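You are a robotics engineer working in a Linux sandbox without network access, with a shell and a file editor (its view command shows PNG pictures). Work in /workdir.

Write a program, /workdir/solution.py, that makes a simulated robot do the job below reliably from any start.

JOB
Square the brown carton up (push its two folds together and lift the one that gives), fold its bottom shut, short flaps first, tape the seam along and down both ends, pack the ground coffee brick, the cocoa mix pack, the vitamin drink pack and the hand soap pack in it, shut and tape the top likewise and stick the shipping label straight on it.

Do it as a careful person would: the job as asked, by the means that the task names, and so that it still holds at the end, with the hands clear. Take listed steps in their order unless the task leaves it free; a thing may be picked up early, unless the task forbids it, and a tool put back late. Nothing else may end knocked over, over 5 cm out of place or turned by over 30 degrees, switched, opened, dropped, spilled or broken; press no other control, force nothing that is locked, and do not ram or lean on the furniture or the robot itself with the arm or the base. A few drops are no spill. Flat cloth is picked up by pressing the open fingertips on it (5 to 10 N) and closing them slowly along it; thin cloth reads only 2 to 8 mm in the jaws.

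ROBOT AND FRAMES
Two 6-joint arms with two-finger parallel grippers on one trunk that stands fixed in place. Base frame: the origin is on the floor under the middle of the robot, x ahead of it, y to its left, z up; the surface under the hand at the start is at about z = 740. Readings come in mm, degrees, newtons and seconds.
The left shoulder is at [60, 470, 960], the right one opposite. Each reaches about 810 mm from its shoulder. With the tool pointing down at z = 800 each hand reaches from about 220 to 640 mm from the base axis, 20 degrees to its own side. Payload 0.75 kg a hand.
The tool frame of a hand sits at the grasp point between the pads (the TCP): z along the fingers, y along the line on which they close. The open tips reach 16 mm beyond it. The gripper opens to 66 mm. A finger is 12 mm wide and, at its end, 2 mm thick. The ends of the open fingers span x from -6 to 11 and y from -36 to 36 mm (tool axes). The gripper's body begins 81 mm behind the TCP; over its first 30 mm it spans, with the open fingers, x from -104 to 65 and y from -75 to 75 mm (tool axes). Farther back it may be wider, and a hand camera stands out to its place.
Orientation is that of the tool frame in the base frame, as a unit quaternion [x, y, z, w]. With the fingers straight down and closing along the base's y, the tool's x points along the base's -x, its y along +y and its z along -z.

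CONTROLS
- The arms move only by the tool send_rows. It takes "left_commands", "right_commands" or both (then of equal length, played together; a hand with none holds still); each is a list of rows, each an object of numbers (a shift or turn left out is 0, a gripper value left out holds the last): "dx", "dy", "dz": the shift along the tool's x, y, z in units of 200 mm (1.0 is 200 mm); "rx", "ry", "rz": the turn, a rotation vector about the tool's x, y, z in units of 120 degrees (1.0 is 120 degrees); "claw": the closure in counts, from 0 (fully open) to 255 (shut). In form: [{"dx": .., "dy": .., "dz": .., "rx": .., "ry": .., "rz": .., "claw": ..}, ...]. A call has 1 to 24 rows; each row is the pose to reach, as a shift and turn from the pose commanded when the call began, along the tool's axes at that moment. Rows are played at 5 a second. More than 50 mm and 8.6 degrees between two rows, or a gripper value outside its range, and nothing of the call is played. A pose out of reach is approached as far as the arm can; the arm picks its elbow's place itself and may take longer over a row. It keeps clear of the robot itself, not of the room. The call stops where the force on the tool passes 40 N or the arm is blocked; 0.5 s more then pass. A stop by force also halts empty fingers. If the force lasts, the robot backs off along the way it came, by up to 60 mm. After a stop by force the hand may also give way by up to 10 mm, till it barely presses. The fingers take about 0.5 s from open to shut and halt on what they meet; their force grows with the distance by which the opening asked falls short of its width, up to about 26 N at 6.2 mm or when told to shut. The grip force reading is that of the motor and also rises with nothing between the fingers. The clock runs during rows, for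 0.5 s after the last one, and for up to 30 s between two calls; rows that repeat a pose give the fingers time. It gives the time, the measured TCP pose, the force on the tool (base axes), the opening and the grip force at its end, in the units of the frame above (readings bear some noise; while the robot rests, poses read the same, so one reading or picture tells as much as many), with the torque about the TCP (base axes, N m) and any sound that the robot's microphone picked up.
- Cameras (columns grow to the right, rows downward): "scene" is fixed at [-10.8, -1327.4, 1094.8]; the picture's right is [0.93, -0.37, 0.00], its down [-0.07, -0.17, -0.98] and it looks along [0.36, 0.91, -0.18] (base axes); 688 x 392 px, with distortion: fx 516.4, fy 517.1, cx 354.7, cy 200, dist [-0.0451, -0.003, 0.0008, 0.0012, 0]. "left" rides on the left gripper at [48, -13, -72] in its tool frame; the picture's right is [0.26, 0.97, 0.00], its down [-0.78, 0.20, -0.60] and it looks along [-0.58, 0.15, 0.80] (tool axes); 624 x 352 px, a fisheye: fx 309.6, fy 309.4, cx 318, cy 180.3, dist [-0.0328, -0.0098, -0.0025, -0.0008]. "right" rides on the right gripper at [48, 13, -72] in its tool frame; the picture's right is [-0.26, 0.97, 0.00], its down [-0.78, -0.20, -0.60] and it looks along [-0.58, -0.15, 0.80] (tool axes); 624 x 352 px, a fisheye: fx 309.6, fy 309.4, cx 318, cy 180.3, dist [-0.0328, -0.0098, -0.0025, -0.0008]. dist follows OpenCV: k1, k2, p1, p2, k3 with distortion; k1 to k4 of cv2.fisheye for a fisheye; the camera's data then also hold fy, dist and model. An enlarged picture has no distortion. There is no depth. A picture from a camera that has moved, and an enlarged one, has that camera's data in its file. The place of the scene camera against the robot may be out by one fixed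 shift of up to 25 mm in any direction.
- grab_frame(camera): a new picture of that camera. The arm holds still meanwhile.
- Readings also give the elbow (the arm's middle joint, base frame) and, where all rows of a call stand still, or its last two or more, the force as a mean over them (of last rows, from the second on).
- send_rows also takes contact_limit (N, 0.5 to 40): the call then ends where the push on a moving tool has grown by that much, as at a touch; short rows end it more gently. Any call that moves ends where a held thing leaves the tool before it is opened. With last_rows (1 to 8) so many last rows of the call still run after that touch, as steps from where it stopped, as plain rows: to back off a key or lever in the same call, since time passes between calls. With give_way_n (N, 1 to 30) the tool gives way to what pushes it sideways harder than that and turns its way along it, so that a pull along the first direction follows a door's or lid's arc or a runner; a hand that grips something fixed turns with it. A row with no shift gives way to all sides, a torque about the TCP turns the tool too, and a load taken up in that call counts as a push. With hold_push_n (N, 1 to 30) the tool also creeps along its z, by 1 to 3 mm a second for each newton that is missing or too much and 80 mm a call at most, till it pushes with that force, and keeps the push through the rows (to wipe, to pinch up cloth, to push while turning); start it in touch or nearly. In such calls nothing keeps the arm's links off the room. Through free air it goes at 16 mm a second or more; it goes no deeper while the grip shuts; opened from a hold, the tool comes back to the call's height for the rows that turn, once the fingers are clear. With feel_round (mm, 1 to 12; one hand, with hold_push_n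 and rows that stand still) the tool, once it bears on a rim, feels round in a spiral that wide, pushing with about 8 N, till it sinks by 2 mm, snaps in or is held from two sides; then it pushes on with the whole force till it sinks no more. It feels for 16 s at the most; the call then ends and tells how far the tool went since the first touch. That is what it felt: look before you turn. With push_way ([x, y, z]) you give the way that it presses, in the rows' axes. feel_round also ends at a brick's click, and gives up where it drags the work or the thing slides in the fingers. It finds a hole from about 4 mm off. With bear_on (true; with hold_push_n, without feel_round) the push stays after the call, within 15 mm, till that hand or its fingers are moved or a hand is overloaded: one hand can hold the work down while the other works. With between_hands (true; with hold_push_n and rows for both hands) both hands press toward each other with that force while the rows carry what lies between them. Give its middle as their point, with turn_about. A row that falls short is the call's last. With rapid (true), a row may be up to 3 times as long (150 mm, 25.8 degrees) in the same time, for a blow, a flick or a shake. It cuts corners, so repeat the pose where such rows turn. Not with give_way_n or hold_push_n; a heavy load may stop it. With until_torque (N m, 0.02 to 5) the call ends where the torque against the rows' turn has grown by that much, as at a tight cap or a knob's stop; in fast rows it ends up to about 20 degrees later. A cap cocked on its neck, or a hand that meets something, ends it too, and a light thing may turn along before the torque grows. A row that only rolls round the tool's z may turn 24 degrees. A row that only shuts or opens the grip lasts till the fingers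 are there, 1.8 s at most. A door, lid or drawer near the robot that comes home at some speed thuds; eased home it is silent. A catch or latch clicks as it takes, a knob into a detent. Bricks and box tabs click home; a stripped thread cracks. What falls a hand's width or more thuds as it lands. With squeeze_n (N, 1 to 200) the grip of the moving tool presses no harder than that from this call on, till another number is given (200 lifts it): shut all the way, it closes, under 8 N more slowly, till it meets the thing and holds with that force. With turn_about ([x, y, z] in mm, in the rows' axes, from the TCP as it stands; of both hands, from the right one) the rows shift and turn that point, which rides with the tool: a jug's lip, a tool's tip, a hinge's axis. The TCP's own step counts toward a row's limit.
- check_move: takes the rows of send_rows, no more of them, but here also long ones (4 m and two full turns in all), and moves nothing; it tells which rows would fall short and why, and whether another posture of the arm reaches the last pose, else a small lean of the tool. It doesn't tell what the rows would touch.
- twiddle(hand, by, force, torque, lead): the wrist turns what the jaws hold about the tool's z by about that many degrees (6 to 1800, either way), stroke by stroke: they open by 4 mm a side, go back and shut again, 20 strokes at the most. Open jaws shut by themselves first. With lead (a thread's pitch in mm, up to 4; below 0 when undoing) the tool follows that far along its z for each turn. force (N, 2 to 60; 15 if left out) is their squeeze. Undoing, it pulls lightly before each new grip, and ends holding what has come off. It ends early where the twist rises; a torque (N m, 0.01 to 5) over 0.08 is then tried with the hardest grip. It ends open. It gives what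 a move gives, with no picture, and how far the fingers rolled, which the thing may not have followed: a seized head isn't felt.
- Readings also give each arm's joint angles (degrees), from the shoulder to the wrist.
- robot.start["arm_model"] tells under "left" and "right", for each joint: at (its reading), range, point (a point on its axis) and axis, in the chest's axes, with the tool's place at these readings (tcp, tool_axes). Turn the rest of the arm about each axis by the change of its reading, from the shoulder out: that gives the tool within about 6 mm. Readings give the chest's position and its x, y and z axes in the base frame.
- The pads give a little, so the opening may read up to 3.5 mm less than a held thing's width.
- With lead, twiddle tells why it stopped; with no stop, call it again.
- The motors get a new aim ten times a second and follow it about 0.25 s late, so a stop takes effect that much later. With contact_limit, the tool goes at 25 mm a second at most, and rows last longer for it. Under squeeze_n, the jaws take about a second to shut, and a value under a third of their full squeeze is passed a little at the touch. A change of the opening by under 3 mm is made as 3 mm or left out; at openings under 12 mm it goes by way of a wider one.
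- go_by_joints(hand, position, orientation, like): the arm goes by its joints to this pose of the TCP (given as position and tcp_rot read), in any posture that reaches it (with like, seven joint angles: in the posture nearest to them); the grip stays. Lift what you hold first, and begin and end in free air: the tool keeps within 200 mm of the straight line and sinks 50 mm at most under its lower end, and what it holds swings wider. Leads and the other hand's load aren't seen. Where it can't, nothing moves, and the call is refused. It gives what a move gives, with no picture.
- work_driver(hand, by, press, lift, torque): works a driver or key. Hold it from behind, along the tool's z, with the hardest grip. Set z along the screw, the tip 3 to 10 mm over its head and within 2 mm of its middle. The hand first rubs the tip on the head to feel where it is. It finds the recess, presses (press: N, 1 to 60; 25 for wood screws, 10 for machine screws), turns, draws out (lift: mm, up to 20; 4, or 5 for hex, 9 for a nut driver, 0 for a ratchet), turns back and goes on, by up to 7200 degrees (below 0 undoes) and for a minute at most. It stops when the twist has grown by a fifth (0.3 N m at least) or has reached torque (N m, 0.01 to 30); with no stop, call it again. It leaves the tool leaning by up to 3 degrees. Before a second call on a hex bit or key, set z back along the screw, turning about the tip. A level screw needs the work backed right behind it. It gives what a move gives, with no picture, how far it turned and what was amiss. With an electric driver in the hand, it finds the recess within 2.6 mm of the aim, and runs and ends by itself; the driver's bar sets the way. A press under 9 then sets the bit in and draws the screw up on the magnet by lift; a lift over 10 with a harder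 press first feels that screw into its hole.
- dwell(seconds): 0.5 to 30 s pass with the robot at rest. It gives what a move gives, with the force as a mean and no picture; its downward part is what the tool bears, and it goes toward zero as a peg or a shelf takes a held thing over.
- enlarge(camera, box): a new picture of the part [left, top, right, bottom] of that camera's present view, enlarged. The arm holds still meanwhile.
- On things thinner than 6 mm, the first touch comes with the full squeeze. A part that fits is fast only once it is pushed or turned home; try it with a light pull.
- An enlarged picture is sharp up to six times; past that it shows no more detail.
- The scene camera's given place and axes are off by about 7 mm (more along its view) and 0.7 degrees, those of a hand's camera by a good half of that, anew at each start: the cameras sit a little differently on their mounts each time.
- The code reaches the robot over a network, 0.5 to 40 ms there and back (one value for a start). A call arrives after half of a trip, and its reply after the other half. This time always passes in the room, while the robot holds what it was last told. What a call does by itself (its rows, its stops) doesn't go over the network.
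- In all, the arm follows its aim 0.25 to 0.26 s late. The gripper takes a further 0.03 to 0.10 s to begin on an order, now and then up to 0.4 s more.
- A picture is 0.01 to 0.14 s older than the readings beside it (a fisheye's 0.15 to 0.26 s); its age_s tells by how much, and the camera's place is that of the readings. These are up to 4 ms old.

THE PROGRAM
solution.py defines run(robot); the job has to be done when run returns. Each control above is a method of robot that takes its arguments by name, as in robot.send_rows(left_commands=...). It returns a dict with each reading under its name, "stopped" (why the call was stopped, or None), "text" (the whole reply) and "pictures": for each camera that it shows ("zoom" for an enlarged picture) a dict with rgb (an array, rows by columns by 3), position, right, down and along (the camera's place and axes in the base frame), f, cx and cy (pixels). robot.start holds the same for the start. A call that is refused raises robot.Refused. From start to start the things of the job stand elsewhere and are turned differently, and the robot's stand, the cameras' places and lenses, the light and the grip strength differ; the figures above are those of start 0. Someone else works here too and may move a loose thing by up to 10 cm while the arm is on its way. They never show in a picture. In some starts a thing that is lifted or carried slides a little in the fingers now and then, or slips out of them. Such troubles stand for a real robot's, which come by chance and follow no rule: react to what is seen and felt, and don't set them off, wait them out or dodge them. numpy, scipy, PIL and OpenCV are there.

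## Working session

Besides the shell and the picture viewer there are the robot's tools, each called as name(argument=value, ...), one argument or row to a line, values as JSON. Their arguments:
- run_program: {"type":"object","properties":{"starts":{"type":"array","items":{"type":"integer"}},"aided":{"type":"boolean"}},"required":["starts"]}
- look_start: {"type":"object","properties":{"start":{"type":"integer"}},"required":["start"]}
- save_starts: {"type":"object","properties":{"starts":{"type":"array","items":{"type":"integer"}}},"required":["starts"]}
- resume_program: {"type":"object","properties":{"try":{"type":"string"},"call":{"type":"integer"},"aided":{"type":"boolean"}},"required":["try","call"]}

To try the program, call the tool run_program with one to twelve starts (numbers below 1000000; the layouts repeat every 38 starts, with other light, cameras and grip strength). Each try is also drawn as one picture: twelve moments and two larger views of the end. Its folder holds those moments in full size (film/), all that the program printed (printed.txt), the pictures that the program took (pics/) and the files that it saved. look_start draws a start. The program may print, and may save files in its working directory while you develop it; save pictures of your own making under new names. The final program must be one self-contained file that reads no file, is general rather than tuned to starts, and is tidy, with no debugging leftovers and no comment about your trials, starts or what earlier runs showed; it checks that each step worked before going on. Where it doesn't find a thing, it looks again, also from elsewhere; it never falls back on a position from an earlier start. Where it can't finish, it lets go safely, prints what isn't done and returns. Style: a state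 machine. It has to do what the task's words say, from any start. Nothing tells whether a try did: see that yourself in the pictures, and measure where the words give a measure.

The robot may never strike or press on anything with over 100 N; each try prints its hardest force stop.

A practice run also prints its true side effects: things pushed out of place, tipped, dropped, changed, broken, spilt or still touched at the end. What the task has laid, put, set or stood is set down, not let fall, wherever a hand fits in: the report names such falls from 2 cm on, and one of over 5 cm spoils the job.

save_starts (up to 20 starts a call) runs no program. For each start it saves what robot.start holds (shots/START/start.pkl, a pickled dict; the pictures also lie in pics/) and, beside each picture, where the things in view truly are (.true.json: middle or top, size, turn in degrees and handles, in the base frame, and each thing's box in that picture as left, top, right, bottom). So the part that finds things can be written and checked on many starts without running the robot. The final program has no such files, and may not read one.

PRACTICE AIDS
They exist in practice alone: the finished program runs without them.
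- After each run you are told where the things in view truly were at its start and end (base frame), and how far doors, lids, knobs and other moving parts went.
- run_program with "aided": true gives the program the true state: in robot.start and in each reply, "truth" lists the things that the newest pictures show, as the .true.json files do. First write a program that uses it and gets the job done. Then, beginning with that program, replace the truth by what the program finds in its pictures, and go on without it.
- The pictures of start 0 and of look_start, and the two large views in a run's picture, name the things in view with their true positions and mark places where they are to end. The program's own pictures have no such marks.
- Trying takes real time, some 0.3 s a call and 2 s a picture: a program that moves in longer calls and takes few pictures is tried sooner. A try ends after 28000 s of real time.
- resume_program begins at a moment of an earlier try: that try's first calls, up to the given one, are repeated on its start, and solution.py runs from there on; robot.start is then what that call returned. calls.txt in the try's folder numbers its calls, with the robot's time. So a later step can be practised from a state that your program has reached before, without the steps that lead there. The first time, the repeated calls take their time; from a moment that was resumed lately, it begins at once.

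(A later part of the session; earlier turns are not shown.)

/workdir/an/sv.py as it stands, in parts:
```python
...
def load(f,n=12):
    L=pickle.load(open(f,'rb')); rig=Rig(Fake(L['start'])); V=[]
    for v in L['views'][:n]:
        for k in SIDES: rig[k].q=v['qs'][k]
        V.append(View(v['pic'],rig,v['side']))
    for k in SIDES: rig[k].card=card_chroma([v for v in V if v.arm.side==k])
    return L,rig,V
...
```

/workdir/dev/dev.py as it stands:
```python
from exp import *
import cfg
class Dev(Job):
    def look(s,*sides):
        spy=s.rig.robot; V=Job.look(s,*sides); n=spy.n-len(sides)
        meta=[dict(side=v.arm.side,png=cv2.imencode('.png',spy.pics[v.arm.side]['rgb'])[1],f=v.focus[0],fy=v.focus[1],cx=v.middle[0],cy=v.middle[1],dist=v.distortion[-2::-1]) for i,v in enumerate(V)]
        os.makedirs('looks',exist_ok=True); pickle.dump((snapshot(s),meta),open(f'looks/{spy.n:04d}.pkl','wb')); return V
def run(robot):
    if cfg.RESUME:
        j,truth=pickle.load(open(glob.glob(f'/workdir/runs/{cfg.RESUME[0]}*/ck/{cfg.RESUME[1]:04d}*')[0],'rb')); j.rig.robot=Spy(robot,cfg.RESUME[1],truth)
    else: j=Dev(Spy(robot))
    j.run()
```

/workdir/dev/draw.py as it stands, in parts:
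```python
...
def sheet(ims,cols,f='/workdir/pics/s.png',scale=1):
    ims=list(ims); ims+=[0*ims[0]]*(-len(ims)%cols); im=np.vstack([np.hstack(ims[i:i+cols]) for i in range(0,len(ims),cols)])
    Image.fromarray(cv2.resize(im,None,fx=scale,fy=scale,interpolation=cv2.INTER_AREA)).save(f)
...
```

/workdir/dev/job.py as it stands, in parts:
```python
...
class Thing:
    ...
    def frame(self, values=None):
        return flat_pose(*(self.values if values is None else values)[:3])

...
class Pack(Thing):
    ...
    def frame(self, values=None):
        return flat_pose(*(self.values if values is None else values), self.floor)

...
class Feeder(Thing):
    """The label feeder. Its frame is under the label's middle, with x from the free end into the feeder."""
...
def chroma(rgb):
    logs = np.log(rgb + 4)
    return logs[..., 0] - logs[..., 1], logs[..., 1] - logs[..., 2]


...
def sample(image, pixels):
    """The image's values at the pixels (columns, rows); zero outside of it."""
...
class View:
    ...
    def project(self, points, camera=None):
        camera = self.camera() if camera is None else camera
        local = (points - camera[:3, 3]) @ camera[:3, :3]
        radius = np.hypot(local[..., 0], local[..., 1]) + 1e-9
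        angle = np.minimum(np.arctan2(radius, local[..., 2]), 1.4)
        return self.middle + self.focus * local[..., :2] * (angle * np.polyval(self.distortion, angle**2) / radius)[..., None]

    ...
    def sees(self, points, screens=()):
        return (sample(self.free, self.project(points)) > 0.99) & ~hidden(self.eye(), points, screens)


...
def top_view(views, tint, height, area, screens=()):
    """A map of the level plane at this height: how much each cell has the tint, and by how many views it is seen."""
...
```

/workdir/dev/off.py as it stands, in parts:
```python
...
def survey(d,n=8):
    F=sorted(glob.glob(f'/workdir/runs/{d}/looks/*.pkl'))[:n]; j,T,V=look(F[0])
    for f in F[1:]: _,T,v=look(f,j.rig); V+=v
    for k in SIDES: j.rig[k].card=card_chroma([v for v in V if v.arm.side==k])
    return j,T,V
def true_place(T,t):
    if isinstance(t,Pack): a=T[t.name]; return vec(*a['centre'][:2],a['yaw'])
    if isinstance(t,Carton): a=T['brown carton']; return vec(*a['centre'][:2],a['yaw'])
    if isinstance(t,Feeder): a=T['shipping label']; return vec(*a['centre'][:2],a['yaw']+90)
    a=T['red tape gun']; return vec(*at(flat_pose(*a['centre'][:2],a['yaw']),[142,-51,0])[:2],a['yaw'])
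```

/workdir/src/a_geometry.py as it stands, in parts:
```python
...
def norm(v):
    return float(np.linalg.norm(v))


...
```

```bash
cd /workdir; ls runs | tr '\n' ' '; ls runs/023* runs/058*|head -40; cat dev/exp_survey.py; cat an/spots.py
```

```text
002_start0 003_start0 004_start18 005_start18 006_start18 007_start18 007_start5 008_start18 009_start19 010_start19 011_start19 012_start19 013_start18 014_start18 015_start18 016_start18 017_start18 018_start18 019_start18 020_start18 021_start18 022_start18 023_start18 024_start18 025_start18 026_start18 027_start18 028_start18 029_start18 030_start18 031_start18 032_start18 033_start18 034_start18 035_start18 036_start18 037_start18 038_start18 039_start18 040_start18 041_start18 042_start18 043_start18 044_start18 045_start18 046_start18 047_start18 048_start18 049_start18 050_start18 051_start18 052_start18 053_start18 054_start18 055_start18 056_start1 056_start13 056_start3 056_start6 057_start0 057_start13 057_start15 057_start17 057_start3 057_start5 057_start6 057_start9 058_start10 058_start2 058_start4 058_start8 runs/023_start18:
calls.txt
film
film.png
hist.pkl
out.txt
pics
printed.txt
solution.py
v_044_z.png
v_048_z.png

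runs/058_start10:
calls.txt
err.pkl
film
film.png
looks
out.txt
pics
place.pkl
printed.txt
solution.py

runs/058_start2:
calls.txt
err.pkl
film
film.png
looks
out.txt
pics
place.pkl
printed.txt
solution.py

runs/058_start4:
calls.txt
err.pkl
film
import pickle, time
from job import *
np.set_printoptions(precision=1,suppress=True,linewidth=160)
SURVEY=[((14,10,110,46,37,152),(49,36,64,8,73,136)),((52,35,67,-8,71,103),(-11,9,111,36,55,132)),((43,41,59,29,96,-8),(-38,27,99,50,107,11)),
        ((2,-16,147,71,57,-27),(42,7,109,37,50,17)),((74,34,81,-67,93,-102),(47,19,104,-58,92,-82)),((65,17,97,-53,23,-106),(37,-33,160,-86,37,-17)),
        ((17,37,65,64,102,57),(36,30,73,37,82,0)),((20,10,100,0,50,20),(10,10,100,0,50,10))]
def run(robot):
    rig=Rig(robot); log=dict(views=[],moves=[],truth={},start={k:v for k,v in robot.start.items()},wake={})
    def note(tag):
        for k in SIDES: a=rig[k]; log['moves'].append(dict(tag=tag,side=k,q=a.q.copy(),goal=a.goal_q.copy(),cmd=a.commanded.copy(),drift=a.drift.copy(),trim=a.trim.copy(),rep=a.reported.copy(),force=a.force))
    for k in SIDES:
        M=shift(rig[k].reported,10*Z); rig.wake(k); log['wake'][k]=(M,rig[k].reported.copy())
    for pair in SURVEY:
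        rig.swing({k:[vec(*q)] for k,q in zip(SIDES,pair)}); note('swing')
        rig.call('dwell',seconds=0.5); note('dwell')
        for k in SIDES:
            r=rig.call('grab_frame',camera=k); log['views'].append(dict(side=k,q=rig[k].q.copy(),qs={s:rig[s].q.copy() for s in SIDES},pic=r['pictures'][k]))
            for t in r.get('truth',[]): log['truth'][t['name']]=t
    for d in (-25*Z,25*Z,-25*X,25*X):
        rig.move({k:shift(rig[k].goal(),d) for k in SIDES},12); note('move'); rig.settle(*SIDES); note('settle')
    pickle.dump(log,open('log.pkl','wb'))
import sys; sys.path.insert(0,'/workdir/dev')
from job import *
np.set_printoptions(precision=0,suppress=True,linewidth=200)
def dense(W):
    P=[W[0]]
    for A,B in zip(W,W[1:]):
        l,t=gap_between(A,B); n=max(1,int(np.ceil(max(l/20,t/8)))); P+=between(A,B,np.arange(1,n+1)/n)
    return P
def rate(side,W):
    P=dense(W); r=max(reach(side,M) for M in P); S=[inverse(side,M) for M in P]
    if any(not s for s in S): return r,-99,0
    best=(-999,0)
    for q in S[0]:
        m=joint_margin(q); st=0
        for s in S[1:]:
            n=min([q+wrap(x-q) for x in s],key=lambda x:np.abs(x-q).sum()); st=max(st,np.abs(n-q).max()); q=n; m=min(m,joint_margin(q))
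        best=max(best,(m,st))
    return r,*best
def ways(c):
    K=Carton; out={}
    out['Lpinch']=(LEFT,[backed(long_flap_pinch(c,LEFT,0),45)]+[long_flap_pinch(c,LEFT,a) for a in(0,-14,-40,-80)])
    out['Rpinch']=(RIGHT,[backed(long_flap_pinch(c,RIGHT,0),45)]+[long_flap_pinch(c,RIGHT,a) for a in(0,-14,-40,-80)])
    for n,f in(('far',K.FAR),('near',K.NEAR)):
        out[n]=(RIGHT,[backed(short_flap_pinch(c,f,8),42)]+[short_flap_pinch(c,f,a) for a in(8,25,57)]+[short_flap_press(c,f,a,l,64)[0] for a,l in((59,57),(92,25),(122,5))]+[shift(short_flap_press(c,f,90,5,64)[0],105*Z)])
    out['hold']=(LEFT,short_flaps_hold(c))
    out['Rpush']=(RIGHT,[long_flap_push(c,RIGHT,a) for a in(-36,0,45,90)]); out['Lpush']=(LEFT,[long_flap_push(c,LEFT,a) for a in(-36,0,45,90)])
    out['span']=(LEFT,[seam_span(c,z) for z in(60,3)]); out['side']=(LEFT,[side_hold(c,z) for z in(60,3)])
    out['gun']=(RIGHT,[gun_at(c,*a)@GUN_GRIP for a in((145,-50,85),(125,-50,85),(125,13,85),(100,13,78),(-20,13,70),(-116,13,38),(-130,8,35),(-125,-50,34),(-190,-50,40))])
    return out
if __name__=='__main__':
  for yaw in(-10,-25,-40,-55):
    for x,y in((340,-60),(340,-120),(390,-60),(390,-120),(390,-10)):
        res={}
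        for st in('upturned','upright'):
            c=Carton().moved((x,y,yaw),st,90)
            for n,(k,W) in ways(c).items():
                r,m,s=rate(k,W); o=res.get(n,(0,999,0)); res[n]=(max(o[0],r),min(o[1],m),max(o[2],s))
        print(yaw,x,y,' '.join(f"{n}:{r:.0f}"+(f'/m{m:.0f}' if m<12 else '')+(f'/s{s:.0f}' if s>25 else '') for n,(r,m,s) in res.items()))
```

View /workdir/start0/pics/000_scene.png

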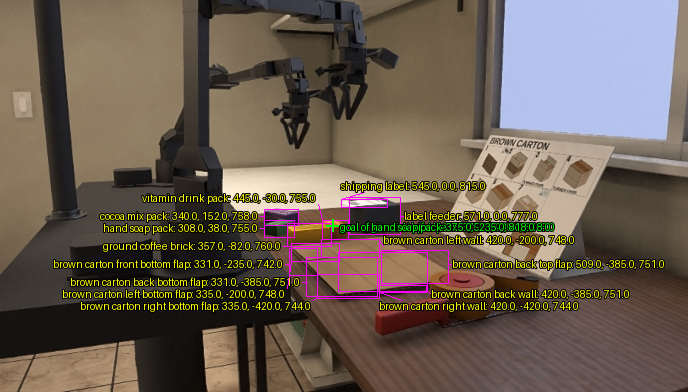

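```bash
cd /workdir; cat an/layouts.py; python3 an/layouts.py 2>&1 | head -40
```

```text
import json,glob,numpy as np,cv2
S=0.36
ims=[]
for n in range(20):
    th={}
    for f in glob.glob(f'shots/{n}/pics/*.true.json'):
        for t in json.load(open(f))['things']: th[t['name']]=t
    im=np.full((230,400,3),255,np.uint8)
    px=lambda p:(int((450-p[1])*S),int((760-p[0])*S))
    def box(c,yaw,a0,a1,b0,b1,col,f=1):
        y=np.radians(yaw); u=np.array([np.cos(y),np.sin(y)]); v=np.array([-u[1],u[0]])
        P=np.array([px(np.array(c[:2])+a*u+b*v) for a,b in((a0,b0),(a1,b0),(a1,b1),(a0,b1))])
        cv2.fillPoly(im,[P],col) if f<0 else cv2.polylines(im,[P],True,col,1)
    for x in range(200,800,100): cv2.line(im,px((x,450)),px((x,-660)),(225,)*3)
    for y in range(-600,500,100): cv2.line(im,px((130,y)),px((760,y)),(225 if y else 150,)*3)
    for k,t in th.items():
        if k=='brown carton': box(t['centre'],t['yaw'],-110,260,-127,127,(60,120,180))
        col={'ground':(0,200,230),'cocoa':(160,0,120),'vitamin':(0,120,255),'hand':(0,170,0),'label':(60,60,60),'red':(0,0,255)}.get(k.split()[0])
        if col: s=t['size']; box(t['centre'],t['yaw'],-s[0]/2,s[0]/2,-s[1]/2,s[1]/2,col,-1 if 'gun' not in k else 1)
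        if 'gun' in k: cv2.circle(im,px(t['handles'][0]),3,col,-1)
    cv2.putText(im,str(n),(3,18),0,0.6,(0,0,0),2); cv2.rectangle(im,(0,0),(399,229),(0,0,0)); ims.append(im)
cv2.imwrite('pics/s.png',np.vstack([np.hstack(ims[i:i+4]) for i in range(0,20,4)]))
```

View /workdir/pics/s.png

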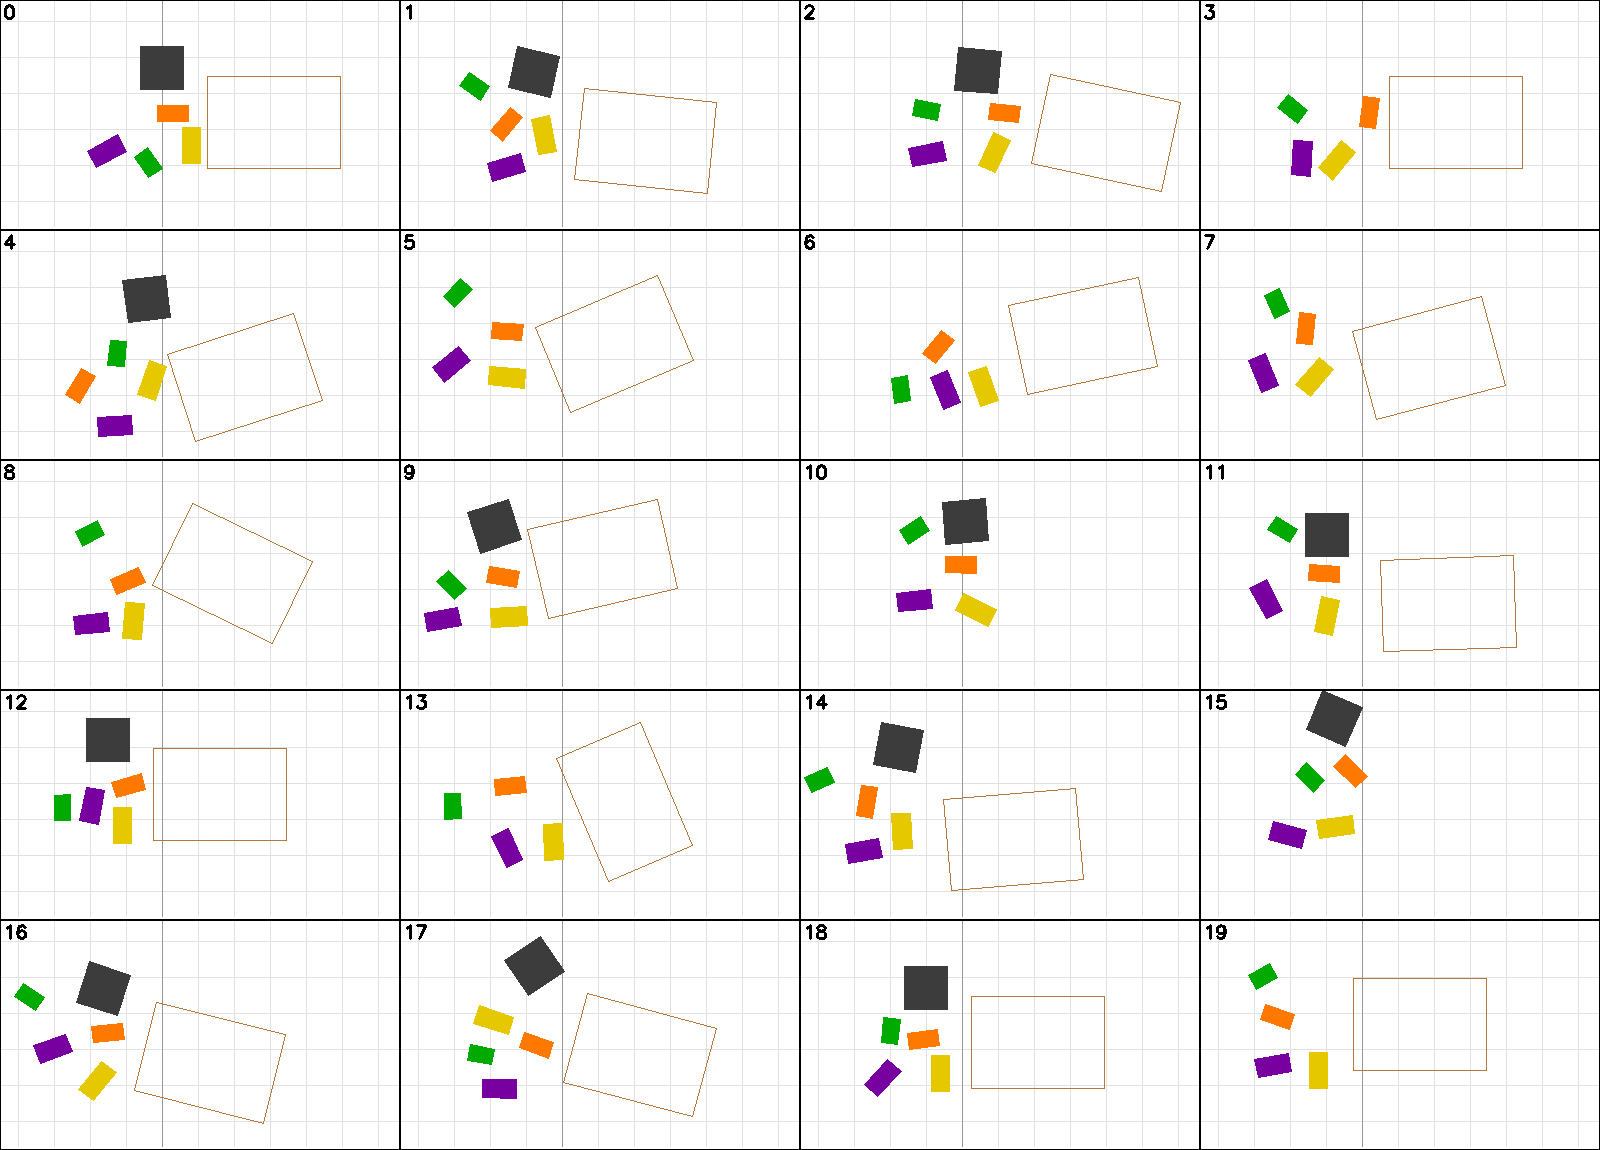

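```bash
cd /workdir; cat dev/lib.py | sed -n 1,237p | grep -n "def \|^class" | head -70; cat runs/023*/out.txt | head -40; cat runs/023*/calls.txt | cut -c1-150 | head -60
```

```text
6:def pose_of(r,s): return T(r[s+'_position'],Rot.from_quat(r[s+'_tcp_rot']).as_matrix())
9:class Bot:
11:    def __init__(s,robot,resume=None,cal=None):
25:    def call(s,name,**kw):
31:    def save(s):
34:    def read(s,k): return pose_of(s.r,k)
35:    def pose(s,k): return s.cal[k]['base']@fk(k,s.q(k)+s.cal[k]['off'])
36:    def ik(s,k,M): return [q-s.cal[k]['off'] for q in ik(k,inv(s.cal[k]['base'])@M)]
37:    def force(s,k): return np.array(s.r.get(k+'_mean force',s.r[k+'_wrist_force']))
38:    def q(s,k): return np.delete(np.array(s.r[k+'_joint angles']),2)
39:    def width(s,k): return s.r[k+'_grip_width']
40:    def comp(s,k,M):
49:    def rows(s,paths,claws={},**kw):
89:    def move(s,left=None,right=None,v=30,w=6.5,hold=0,claws={},**kw):
100:    def grip(s,k,c,n=1,**kw): return s.rows({k:[s.des[k]]*n},{k:c},**kw)
101:    def joints(s,k,M,like=None):
108:    def sync(s,k): return s.joints(k,shift(s.pose(k),[0,0,5]))
109:    def true(s,k,q): return s.cal[k]['base']@fk(k,q+s.cal[k]['off'])
110:    def swing(s,k,M,like=None,v=35,w=7,**kw):
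117:    def settle(s,k,M,n=2,tol=1.5):
122:    def dwell(s,t=0.5):
124:    def pic(s,cam,box=None,name=None):
131:    def zoom(s,pt,size=500,name='z'):
139:    def show(s,tag='',sides=SIDES):
143:    def brief(s,tag=''):
146:    def carton(s):
149:    def thing(s,n):
152:    def lag(s,k): return s.pose(k)[:3,3]-s.des[k][:3,3]
153:    def touch(s,k,d,dist,step=3,f=5,lag=3.5):
163:def lean(deg,d):
165:def sc(a): return np.sin(np.radians(a)),np.cos(np.radians(a))
167:def gunframe(t):
170:def gunat(p,d,alpha,up=Z):
173:def refit_gun(b,k='right'):
179:def gun(b,k='right'):
182:def zoomhand(b,k,pt,px=100,name='h'):
187:def tip(p,R,t=TIP): return T(np.asarray(p,float)-R@t,R)
188:def st(b,tag,cam='scene'):
190:def clamp(c,e,r,half,p=35):
192:def dense(W,v=20,w=4):
198:def branches(k,W,ikf=ik):
210:def lying(x,y,yaw=0): R=rot(Z,yaw); return T([x,y,815],R@np.column_stack([np.cross(Z,X),Z,X]))
211:def standing(x,y,back,up=-1,h=127): 
213:def plan(b,k,W):
215:def parts(b,*keys):
218:def hinge(b,name):
220:def flapgrip(h,out,phi,r,x):
223:def fs(b,tag=''):
226:def ok(b,r):
228:def leant(az,deg,flip=1):
231:def both(L): return {k:[d[k] for d in L] for k in SIDES}
232:def arc(h,n,phi,r): s,c=sc(phi); return h+r*(s*n+c*Z)
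233:def goto(b,k,W,claw=None,up=40):
235:def frame(b,end='bottom'):
26 92 l tip [428.6 -80.1 769.9] F [ 6.1 -3.3  4.2] r tip [ 427.1 -321.6  889.8] F [-3.4 -4.1  8.8]
    carton [428.0, -196.0, 759.0] yaw -90.0 tilt 9 backB=0 backT=0 backW=82 frontB=0 frontT=0 leftB=0 leftT=0 leftW=98 rightB=-0 rightT=-0 rightW=98
28 100 l tip [420.  -39.2 775.2] F [ 4.8 -3.6 -2.5] r tip [ 426.5 -297.1  885.3] F [-2.6 -3.   5.9]
    carton [427.0, -197.0, 742.0] yaw -90.0 tilt 0 backB=0 backT=0 backW=80 frontB=0 frontT=0 leftB=0 leftT=0 leftW=100 rightB=-0 rightT=-0 rightW=100
   ! unreachable left [ 426.  -112.9  937.3]
   ! unreachable left [ 427.  -138.6  936.6]
   ! 29 ['left hand out of reach, approached as far as the arm can: row 9 (row 9: the arm is stretched; short by 16.0 mm and 4.0 degrees)']
   ! unreachable left [ 427.  -138.6  931.6]
   ! unreachable left [ 427.  -138.6  926.6]
   ! unreachable left [ 427.  -138.6  921.6]
   ! unreachable left [ 427.  -138.6  916.6]
   ! unreachable left [ 427.  -138.6  911.6]
   ! unreachable left [ 427.  -138.6  911.6]
33 handed l tip [ 429.3 -110.3  894.6] F [ 4.3 -3.4  7.5] r tip [ 422.8 -329.1  908.4] F [4.5 1.9 0.2]
    carton [427.0, -197.0, 742.0] yaw -90.0 tilt 0 backB=0 backT=0 backW=80 frontB=0 frontT=0 leftB=0 leftT=0 leftW=100 rightB=-0 rightT=-0 rightW=100
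   ! unreachable left [ 427.  -133.8  910.3]
   ! unreachable left [ 427.  -128.9  908.9]
   ! unreachable left [ 427.  -124.1  907.6]
   ! unreachable left [ 427.  -119.2  906.3]
   ! unreachable left [ 427.  -114.4  905. ]
35 over 110 l tip [428.6 -87.5 888.6] F [ 6.3 -4.1 10.2] r tip [ 422.3 -329.4  908. ] F [ 2.8  2.4 -0.5]
    carton [427.0, -197.0, 742.0] yaw -90.0 tilt 0 backB=0 backT=0 backW=71 frontB=0 frontT=0 leftB=0 leftT=0 leftW=109 rightB=-0 rightT=-0 rightW=109
   ! unreachable left [ 427.  -109.6  902.8]
   ! unreachable left [ 427.  -104.9  900.6]
   ! unreachable left [ 427.  -100.2  898.4]
   ! unreachable left [427.  -95.4 896.2]
   ! unreachable left [427.  -90.7 893.9]
37 over 120 l tip [429.2 -65.9 879.9] F [ 3.9 -0.8 13.3] r tip [ 422.1 -329.5  908.8] F [ 3.3  2.5 -0.5]
    carton [427.0, -197.0, 742.0] yaw -90.0 tilt 0 backB=0 backT=0 backW=62 frontB=0 frontT=0 leftB=0 leftT=0 leftW=118 rightB=-0 rightT=-0 rightW=118
39 over 130 l tip [419.  -40.4 834.9] F [ 6.  -4.8  0.1] r tip [ 421.6 -329.8  908.3] F [ 2.8  1.7 -0.6]
    carton [422.0, -230.0, 769.0] yaw -89.0 tilt 14 backB=0 backT=0 backW=45 frontB=0? frontT=0? leftB=0 leftT=0 leftW=135 rightB=-0 rightT=-0 rightW=135
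41 over 137 l tip [417.4 -29.3 821.4] F [ 5.5 -4.1 -0.7] r tip [ 421.6 -329.8  908.3] F [ 2.7  2.3 -0.4]
    carton [422.0, -227.0, 785.0] yaw -88.0 tilt 23 backB=0 backT=0 backW=46 frontB=0? frontT=0? leftB=0 leftT=0 leftW=134 rightB=-0 rightT=-0 rightW=134
43 over 142 l tip [416.  -22.  810.7] F [ 4.6 -4.4 -0.5] r tip [ 421.7 -329.8  909. ] F [ 1.9  1.6 -0.7]
    carton [423.0, -221.0, 800.0] yaw -88.0 tilt 32 backB=0 backT=0 backW=48 frontB=0 frontT=0 leftB=0 leftT=0 leftW=132 rightB=-0 rightT=-0 rightW=132
   ! unreachable left [427.  -90.7 893.9]
   ! unreachable left [427.  -96.6 896.7]
   ! unreachable left [ 427.  -102.5  899.5]
   ! unreachable left [ 427.  -108.4  902.2]
   ! unreachable left [ 427.  -114.4  905. ]
1 1.2 s go_by_joints
2 1.9 s go_by_joints
3 5.5 s send_rows
4 8.9 s send_rows
5 10.5 s send_rows
6 10.5 s enlarge
7 12.1 s send_rows
8 12.1 s grab_frame
9 13.1 s send_rows
10 13.1 s grab_frame
11 14.1 s send_rows
12 14.1 s grab_frame
13 15.3 s send_rows
14 15.3 s grab_frame
15 16.6 s send_rows
16 16.7 s grab_frame
17 18.2 s send_rows
18 18.2 s grab_frame
19 18.3 s enlarge
20 20.7 s send_rows
21 20.7 s grab_frame
22 22.6 s send_rows
23 24.2 s send_rows
24 25.5 s send_rows
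25 26.9 s send_rows
26 27.0 s grab_frame
27 28.7 s send_rows
28 28.8 s grab_frame
29 31.5 s send_rows
30 33.0 s send_rows
31 33.7 s send_rows
32 34.7 s send_rows
33 34.7 s grab_frame
34 36.3 s send_rows
35 36.3 s grab_frame
36 37.8 s send_rows
37 37.9 s grab_frame
38 39.4 s send_rows
39 39.4 s grab_frame
40 40.8 s send_rows
41 40.8 s grab_frame
42 42.0 s send_rows
43 42.0 s grab_frame
44 42.1 s enlarge
45 46.2 s send_rows
46 47.6 s send_rows
47 47.6 s grab_frame
48 47.6 s enlarge
```

```bash
cd /workdir; cat > an/t1.py <<'E'
import sys; sys.path.insert(0,'/workdir/dev')
from off import *
ims=[]
for d in ('058_start2','058_start4','058_start8','058_start10'):
    j,T,V=survey(d); w=pickle.load(open(f'/workdir/runs/{d}/place.pkl','rb'))
    for k in SIDES: j.rig[k].errors=w.rig[k].errors
    r,c=top_view(V,'red',Gun.top,WHOLE_TABLE); wh,c2=top_view(V,'white',Feeder.top,WHOLE_TABLE)
    im=np.dstack([r*255,wh*255,np.minimum(c,5)*30]).astype(np.uint8)[::-1,::-1]
    ims.append(cv2.resize(im,None,fx=1.8,fy=1.8)); print(d,true_place(T,w.gun),w.gun.values,true_place(T,w.feeder),w.feeder.values)
sheet(ims,2)
E
python3 an/t1.py
```

```text
058_start2 [ 521.7 -783.9   -7. ] [ 444.5 -825.4  315. ] [537. -42.  -5.] [ 642.5 -276.5  -52.8]
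058_start4 [ 583.4 -504.5   15. ] [ 575.2 -507.9   10. ] [542.  39.   7.] [540.4  37.6   6.7]
058_start8 [ 601.  -525.6   31. ] [ 596.9 -551.5   15. ] [582.  77.  -2.] [578.1  79.8  -1.6]
058_start10 [ 604.3 -566.4   28. ] [ 512.5 -677.4  315. ] [563. -12.   5.] [567.4 -16.2   3.8]
```

View /workdir/pics/s.png

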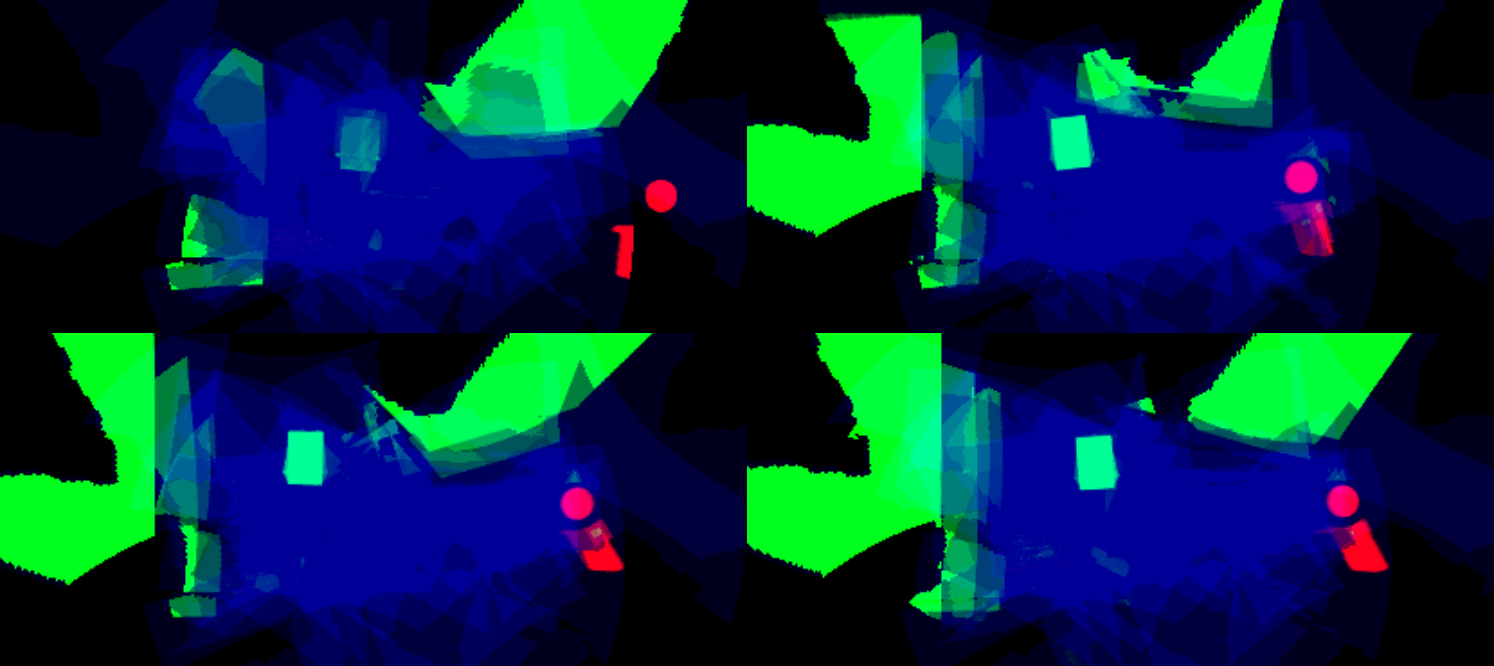

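```bash
cd /workdir; cat > an/t1.py <<'E'
import sys; sys.path.insert(0,'/workdir/dev')
from off import *
sys.path.insert(0,'/workdir/an'); import sv
for d in sorted(os.path.basename(d) for d in glob.glob('/workdir/runs/05[78]*')):
    if d.startswith('058'): j,T,V=survey(d); rig=j.rig
    else:
        L,rig,V=sv.load(f'/workdir/runs/{d}/log.pkl',16); T=L['truth']
    w=pickle.load(open(f'/workdir/runs/{d}/place.pkl','rb'))
    for k in SIDES: rig[k].errors=w.rig[k].errors; rig[k].card=w.rig[k].card
    w.feeder.values=true_place(T,w.feeder)
    P=at(w.feeder.frame(),np.stack(np.meshgrid(np.arange(-45,46,5),np.arange(-28,29,4),[75]),-1).reshape(-1,3))
    o=[]
    for v in V:
        if v.sees(P).all() and norm(v.eye()-P.mean(0))<500:
            c=sample(v.rgb,v.project(P)); c=c[c.sum(1)>=np.percentile(c.sum(1),60)].mean(0); a,b=chroma(c); o.append(f'{v.arm.side[0]} {c.max():.0f} {a-v.arm.card[0]:.2f} {b-v.arm.card[1]:.2f}')
    print(d,np.round(rig[LEFT].card,2).tolist(),np.round(rig[RIGHT].card,2).tolist(),' | '.join(o[:7]))
E
python3 an/t1.py
```

```text
057_start0 [0.25, 0.35] [0.21, 0.28] r 254 -0.21 -0.28 | l 251 -0.21 -0.32 | r 253 -0.21 -0.32
057_start13 [0.23, 0.31] [0.21, 0.31] l 252 -0.20 -0.29 | r 237 -0.20 -0.30
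057_start15 [0.19, 0.34] [0.18, 0.33] l 244 -0.20 -0.34
057_start17 [0.24, 0.37] [0.2, 0.35] r 255 -0.20 -0.35 | l 255 -0.24 -0.37
057_start3 [0.25, 0.31] [0.26, 0.34] l 254 -0.22 -0.30 | l 239 -0.22 -0.30 | r 255 -0.26 -0.31 | l 243 -0.22 -0.30 | r 255 -0.22 -0.30
057_start5 [0.22, 0.33] [0.19, 0.31] l 255 -0.22 -0.33 | l 255 -0.22 -0.33
057_start6 [0.2, 0.29] [0.22, 0.31] l 254 -0.19 -0.29 | r 254 -0.21 -0.30 | l 254 -0.20 -0.29
057_start9 [0.3, 0.38] [0.13, 0.25] l 255 -0.30 -0.38 | l 255 -0.27 -0.33 | l 255 -0.29 -0.33
058_start10 [0.26, 0.34] [0.21, 0.31] l 247 -0.23 -0.32 | r 250 -0.22 -0.30 | l 252 -0.23 -0.32 | r 252 -0.22 -0.31
058_start2 [0.09, 0.24] [0.18, 0.32] l 255 -0.09 -0.24 | r 255 -0.18 -0.32 | r 251 -0.19 -0.33 | l 255 -0.09 -0.24
058_start4 [0.22, 0.34] [0.19, 0.33] l 254 -0.21 -0.31 | l 239 -0.19 -0.31 | r 230 -0.18 -0.32 | l 254 -0.22 -0.32 | r 255 -0.19 -0.33
058_start8 [0.19, 0.31] [0.18, 0.3] l 242 -0.20 -0.32 | l 255 -0.20 -0.32 | r 222 -0.20 -0.32
```

```bash
cd /workdir; cat an/hist.py; sed -n 36,101p dev/lib.py; cat runs/021*/out.txt | cut -c1-170 | head -40
```

```text
import sys,pickle,numpy as np
np.set_printoptions(precision=2,suppress=True,linewidth=200)
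h=pickle.load(open(f'/workdir/runs/{sys.argv[1]}/hist.pkl','rb')); last={}
for n in sorted(h):
    if not int(sys.argv[2])<=n<=int(sys.argv[3]): continue
    s=''
    for k in('left','right'):
        M=h[n]['des'][k]
        if k in last and np.abs(M-last[k]).max()<.01: continue
        last[k]=M; s+=f" {k[0]} p{np.round(M[:3,3]).astype(int)} x{M[:3,0]} z{M[:3,2]} c{h[n]['claw'][k]} q{np.round(h[n]['qd'][k]).astype(int)}"
    if s: print(n,s)
    def ik(s,k,M): return [q-s.cal[k]['off'] for q in ik(k,inv(s.cal[k]['base'])@M)]
    def force(s,k): return np.array(s.r.get(k+'_mean force',s.r[k+'_wrist_force']))
    def q(s,k): return np.delete(np.array(s.r[k+'_joint angles']),2)
    def width(s,k): return s.r[k+'_grip_width']
    def comp(s,k,M):
        M=shift(M,s.mem.get('bias'+k,0)); sol=s.ik(k,M)
        if not sol: s.bad=s.__dict__.get('bad',0)+1; s.bad%10==1 and print('   ! unreachable',k,M[:3,3]); return M
        q=min(sol,key=lambda q:np.abs(q-s.qd[k]).sum())
        if margin(q)<0: print('   ! limit',k,q)
        s.sg[k]=np.clip(s.sg[k]+(q-s.qd[k])/0.12,-1,1); s.qd[k]=q
        W=np.zeros(6)
        for F,p in s.push[k]: W+=np.r_[F,np.cross(M[:3,:3]@np.asarray(p,float),F)]
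        return fk(k,q+s.sg[k]*BAND+BIAS+jac(k,q).T@W/1000/KJ)
    def rows(s,paths,claws={},**kw):
        """paths: side -> list of poses, one a row"""
        n=max(len(p) for p in paths.values())
        for k,P in paths.items():
            q=s.qd[k]
            for M in P:
                sol=s.ik(k,M)
                if not sol: raise Exception(f'unreachable {k} {M[:3,3]}')
                q=min([q+(x-q+180)%360-180 for x in sol],key=lambda x:np.abs(x-q).sum())
                if margin(q)<1.5: raise Exception(f'limit {k} {q}')
        for i in range(0,n,24):
            a={}; C={}
            for k,P in paths.items():
                I=inv(s.cmd[k]); rows=[]; C[k]=[s.cmd[k]]
                for j in range(i,min(n,i+24)):
                    M=s.comp(k,P[min(j,len(P)-1)]); last=C[k][-1]
                    f=max(np.linalg.norm(M[:3,3]-last[:3,3])/(145 if kw.get('rapid') else 49),ang(last[:3,:3].T@M[:3,:3])/(25 if kw.get('rapid') else 8.5))
                    if f>1: M=lerp(last,M,1/f)
                    C[k].append(M)
                    D=I@M; d=D[:3,3]/200; r=rv(D[:3,:3])/120
                    row=dict(dx=d[0],dy=d[1],dz=d[2],rx=r[0],ry=r[1],rz=r[2])
                    if k in claws:
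                        c=claws[k]; c=c[min(j,len(c)-1)] if hasattr(c,'__len__') else c
                        row['claw']=s.claw[k]=c
                    rows.append({a:float(b) for a,b in row.items()})
                a[k+'_commands']=rows
            r=s.call('send_rows',**a,**kw)
            for k,P in paths.items():
                s.cmd[k]=C[k][-1]; s.des[k]=P[min(min(n,i+24)-1,len(P)-1)].copy()
                if r['stopped']:
                    m=s.read(k); s.des[k]=s.pose(k); s.qd[k]=s.q(k); s.cmd[k]=m
                    if "row's line" in r['stopped']:
                        c=[lerp(A,B,t) for A,B in zip(C[k],C[k][1:]) for t in np.linspace(0,1,11)]
                        s.cmd[k]=min(c,key=lambda A:np.linalg.norm(A[:3,3]-m[:3,3])+ang(A[:3,:3].T@m[:3,:3]))
            s.save()
            extra=[l for l in r['text'].split('\n') if not l.startswith(('left_','right_','chest','clock')) and 'joints allow' not in l]
            extra=[e[:s.verb] for e in extra if not e.startswith("stops so far")]
            if extra: print("   !",s.n,extra)
            if r['stopped']: break
        return r
    def move(s,left=None,right=None,v=30,w=6.5,hold=0,claws={},**kw):
        """through waypoints (equal numbers for both hands), v mm and w degrees a row"""
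        W={k:(p if isinstance(p,list) else [p]) for k,p in (('left',left),('right',right)) if p is not None}
        m=max(len(p) for p in W.values()); paths={k:[] for k in W}; cur={k:s.des[k] for k in W}
        for i in range(m):
            nx={k:W[k][min(i,len(W[k])-1)] for k in W}
            n=max(1,*[int(np.ceil(max(np.linalg.norm(nx[k][:3,3]-cur[k][:3,3])/v,ang(cur[k][:3,:3].T@nx[k][:3,:3])/w)-1e-6)) for k in W])
            for k in W: paths[k]+=[lerp(cur[k],nx[k],(j+1)/n) for j in range(n)]
            cur=nx
        for k in W: paths[k]+=[cur[k]]*hold
        return s.rows(paths,claws,**kw)
    def grip(s,k,c,n=1,**kw): return s.rows({k:[s.des[k]]*n},{k:c},**kw)
    def joints(s,k,M,like=None):
23 th 60 l tip [427.8 -19.1 742.3] F [ 6.6 -2.   2.4] r tip [ 424.7 -329.2  862.6] F [-4.6 -7.5  5.1]
    carton [426.0, -132.0, 743.0] yaw -90.0 tilt 1 backB=0 backT=0 backW=121 frontB=0? frontT=0? leftB=0 leftT=0 leftW=59 rightB=-0 rightT=-0 rightW=59
25 th 72 l tip [423.6 -18.3 743.7] F [ 6.2 -1.5 -0.6] r tip [ 426.8 -303.1  877.4] F [-5.  -7.1  5.2]
    carton [424.0, -131.0, 744.0] yaw -89.0 tilt 1 backB=0 backT=0 backW=110 frontB=0? frontT=0? leftB=0 leftT=0 leftW=70 rightB=-0 rightT=-0 rightW=70
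27 th 82 l tip [419.8 -18.2 749.8] F [ 5.3 -2.4 -4. ] r tip [ 425.8 -278.1  885.4] F [-2.7 -5.7  5.8]
    carton [422.0, -130.0, 748.0] yaw -88.0 tilt 3 backB=0 backT=0 backW=98 frontB=0? frontT=0? leftB=0 leftT=0 leftW=82 rightB=-0 rightT=-0 rightW=82
29 th 90 l tip [420.9 -20.  765.1] F [ 3.4 -1.9  0. ] r tip [ 425.5 -255.8  888.6] F [-4.  -5.3  9.5]
    carton [422.0, -131.0, 755.0] yaw -88.0 tilt 7 backB=0 backT=0 backW=86 frontB=0? frontT=0? leftB=0 leftT=0 leftW=94 rightB=-0 rightT=-0 rightW=94
32 th 97 l tip [421.8 -18.6 786.3] F [ 3.1 -1.3  7.3] r tip [ 422.6 -235.1  882.9] F [-4.  -5.3  3.6]
    carton [422.0, -143.0, 742.0] yaw -89.0 tilt 0 backB=0 backT=0 backW=79 frontB=0? frontT=0? leftB=0 leftT=0 leftW=101 rightB=-0 rightT=-0 rightW=101
35 th 104 l tip [423.2 -14.4 804.2] F [ 3.  -4.1 10.1] r tip [ 422.5 -219.5  876. ] F [-3.8 -6.9 -0.4]
    carton [424.0, -158.0, 743.0] yaw -90.0 tilt 1 backB=0 backT=0 backW=67 frontB=0? frontT=0? leftB=0 leftT=0 leftW=113 rightB=-0 rightT=-0 rightW=113
38 back l tip [420.2 -22.4 767.9] F [-2.8  3.1  1.2] r tip [ 422.2 -279.8  884.8] F [2.5 2.  7.8]
    carton [423.0, -155.0, 742.0] yaw -90.0 tilt 0 backB=0 backT=0 backW=91 frontB=0? frontT=0? leftB=0 leftT=0 leftW=89 rightB=-0 rightT=-0 rightW=89
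40 back l tip [421.1 -23.1 768.9] F [-1.9  2.8  1.8] r tip [ 421.8 -347.3  848.5] F [0.2 1.3 2.1]
    carton [424.0, -133.0, 742.0] yaw -90.0 tilt 0 backB=0 backT=0? backW=127 frontB=0 frontT=0? leftB=0 leftT=0 leftW=53 rightB=-0 rightT=-0 rightW=53
43 off l tip [422.1 -23.6 768.9] F [-1.8  1.6  1.3] r tip [ 419.1 -378.4  863.5] F [ 3.4  1.2 -1.4]
    carton [424.0, -133.0, 742.0] yaw -90.0 tilt 0 backB=0? backT=0? backW=127 frontB=0 frontT=0 leftB=0 leftT=0 leftW=53 rightB=-0 rightT=-0 rightW=53
```

```bash
cd /workdir; python3 - <<'E'
import pickle,numpy as np
np.set_printoptions(precision=1,suppress=True,linewidth=200)
h=pickle.load(open('runs/023_start18/hist.pkl','rb'))
for r in ('020','021','022'):
    try:
        g=pickle.load(open(f'runs/{r}_start18/hist.pkl','rb')); print(r,min(g),max(g))
    except Exception as e: print(e)
print(min(h),max(h),h[max(h)].keys())
def show(g,lo,hi):
  for n in sorted(g):
    if not lo<=n<=hi: continue
    s=''
    for k in('left','right'):
        M=g[n]['des'][k]; t=M[:3,3]+16*M[:3,2]; s+=f" {k[0]} end {t[1]:.0f},{t[2]-740:.0f} lean {np.degrees(np.arcsin(-M[1,2])):.0f} push {[np.round(p[0]).tolist() for p in g[n].get('push',{}).get(k,[])]}"
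    if s!=show.l: print(n,s)
    show.l=s
show.l=0
show(pickle.load(open('runs/020_start18/hist.pkl','rb')),3,22); show(pickle.load(open('runs/021_start18/hist.pkl','rb')),20,27); show(h,24,46)
E
head -22 runs/020*/out.txt | cut -c1-140
```

```text
020 1 34
021 1 43
022 1 64
1 48 dict_keys(['cmd', 'des', 'qd', 'sg', 'claw', 'mem', 'r', 'truth'])
3  l end -6,59 lean 14 push [] r end -180,269 lean 1 push []
4  l end -6,59 lean 14 push [] r end -414,58 lean -18 push []
5  l end -8,5 lean 14 push [] r end -412,8 lean -18 push []
7  l end -14,-1 lean 14 push [] r end -407,1 lean -18 push []
9  l end -19,-1 lean 14 push [] r end -401,1 lean -18 push []
13  l end -19,-1 lean 14 push [] r end -400,14 lean -18 push []
15  l end -19,-1 lean 14 push [] r end -397,32 lean -18 push []
17  l end -19,-1 lean 14 push [] r end -388,60 lean -18 push []
20  l end -19,-2 lean 20 push [] r end -359,102 lean -18 push []
22  l end -20,-3 lean 28 push [] r end -324,129 lean -18 push []
20  l end -19,-2 lean 20 push [] r end -359,102 lean -18 push []
22  l end -19,4 lean 25 push [] r end -330,121 lean -5 push []
24  l end -22,14 lean 33 push [] r end -304,136 lean 10 push []
26  l end -21,26 lean 40 push [] r end -280,144 lean 20 push []
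24  l end -85,18 lean 42 push [] r end -345,144 lean 20 push []
25  l end -82,30 lean 48 push [] r end -320,145 lean 22 push []
27  l end -42,50 lean 48 push [] r end -299,143 lean 22 push []
29  l end -145,182 lean 25 push [] r end -299,143 lean 22 push []
30  l end -145,157 lean 25 push [] r end -299,143 lean 22 push []
32  l end -145,157 lean 25 push [] r end -329,173 lean 22 push []
34  l end -121,150 lean 25 push [] r end -329,173 lean 22 push []
36  l end -97,139 lean 25 push [] r end -329,173 lean 22 push []
38  l end -76,124 lean 25 push [] r end -329,173 lean 22 push []
40  l end -63,112 lean 25 push [] r end -329,173 lean 22 push []
42  l end -54,102 lean 25 push [] r end -329,173 lean 22 push []
45  l end -186,159 lean 25 push [] r end -329,173 lean 22 push []
46  l end -186,189 lean 25 push [] r end -329,173 lean 22 push []
8 near l tip [421.6 -19.  740.3] F [-7.8 11.6  8.4] r tip [ 419.8 -397.2  741.5] F [-0.5 -3.2  8. ]
    carton [420.0, -133.0, 742.0] yaw -90.0 tilt 0 backB=0 backT=0? backW=178 frontB=0? frontT=0? leftB=0 leftT=0 leftW=2 rightB=-0 rightT=-
10 push 8 l tip [428.1 -21.5 740.3] F [-4.4 20.4 11. ] r tip [ 420.1 -396.7  741.5] F [ -1.6 -16.5  14.5]
    carton [423.0, -134.0, 742.0] yaw -91.0 tilt 0 backB=0? backT=0? backW=178 frontB=0? frontT=0 leftB=0 leftT=0 leftW=2 rightB=-0 rightT=-
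12 push 20 l tip [429.8 -22.2 740.5] F [-4.7 35.7 11.8] r tip [ 420.9 -397.7  742. ] F [ -0.2 -30.7  14.1]
    carton [426.0, -134.0, 742.0] yaw -91.0 tilt 0 backB=0 backT=0? backW=178 frontB=0? frontT=0? leftB=0 leftT=0 leftW=2 rightB=-0 rightT=-
14 th 7 l tip [431.1 -22.1 740.6] F [-6.3 34.8 12.4] r tip [ 417.5 -396.4  752.7] F [  2.3 -27.6  -1.8]
    carton [426.0, -134.0, 742.0] yaw -92.0 tilt 0 backB=0? backT=0? backW=173 frontB=0? frontT=0 leftB=0 leftT=0 leftW=7 rightB=-0 rightT=-
16 th 14 l tip [430.4 -22.7 740.7] F [-0.2 24.5 14. ] r tip [ 418.2 -392.9  773. ] F [ -1.  -22.3   1.3]
    carton [426.0, -134.0, 742.0] yaw -92.0 tilt 0 backB=0? backT=0? backW=165 frontB=0? frontT=0 leftB=0 leftT=0 leftW=15 rightB=-0 rightT=
18 th 25 l tip [430.4 -22.7 740.7] F [ 2.7 11.9 12.9] r tip [ 422.2 -382.5  802.2] F [ -1.5 -11.5  -0.3]
    carton [427.0, -135.0, 742.0] yaw -91.0 tilt 0 backB=0? backT=0? backW=153 frontB=0? frontT=0 leftB=0 leftT=0 leftW=27 rightB=-0 rightT=
21 th 45 l tip [430.3 -21.4 742.2] F [6.5 1.3 8.1] r tip [ 422.8 -351.9  844.3] F [-1.2 -4.2 -1.3]
    carton [427.0, -134.0, 743.0] yaw -91.0 tilt 0 backB=0 backT=0? backW=133 frontB=0? frontT=0 leftB=0 leftT=0 leftW=47 rightB=-0 rightT=-
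23 th 62 l tip [429.9 -21.2 743. ] F [7.5 0.5 7.6] r tip [ 421.3 -316.5  869.4] F [-0.4 -2.6 -2.1]
    carton [426.0, -134.0, 744.0] yaw -91.0 tilt 1 backB=0 backT=0? backW=116 frontB=0? frontT=0 leftB=0 leftT=0 leftW=64 rightB=-0 rightT=-
25 th 76 l tip [429.7 -21.1 742.6] F [ 6.9 -0.2  4.6] r tip [ 422.7 -283.1  885.4] F [-2.9 -3.  -1. ]
    carton [426.0, -134.0, 747.0] yaw -91.0 tilt 1 backB=0 backT=0 backW=104 frontB=0? frontT=0? leftB=0 leftT=0 leftW=76 rightB=-0 rightT=-
28 back l tip [425.8 -24.2 743.5] F [ 1.8 -0.8  5.2] r tip [ 419.4 -356.8  840.2] F [ 0.5 -0.6  1.1]
    carton [425.0, -138.0, 742.0] yaw -91.0 tilt 0 backB=0 backT=0 backW=135 frontB=0? frontT=0? leftB=0 leftT=0 leftW=45 rightB=-0 rightT=-
31 off l tip [425.7 -24.1 743.1] F [ 4.4 -4.   4. ] r tip [ 418.7 -387.3  839.3] F [ 3.2  0.3 -1.8]
    carton [426.0, -138.0, 742.0] yaw -91.0 tilt 0 backB=0? backT=0? backW=155 frontB=0 frontT=0? leftB=0 leftT=0 leftW=25 rightB=-0 rightT=
```

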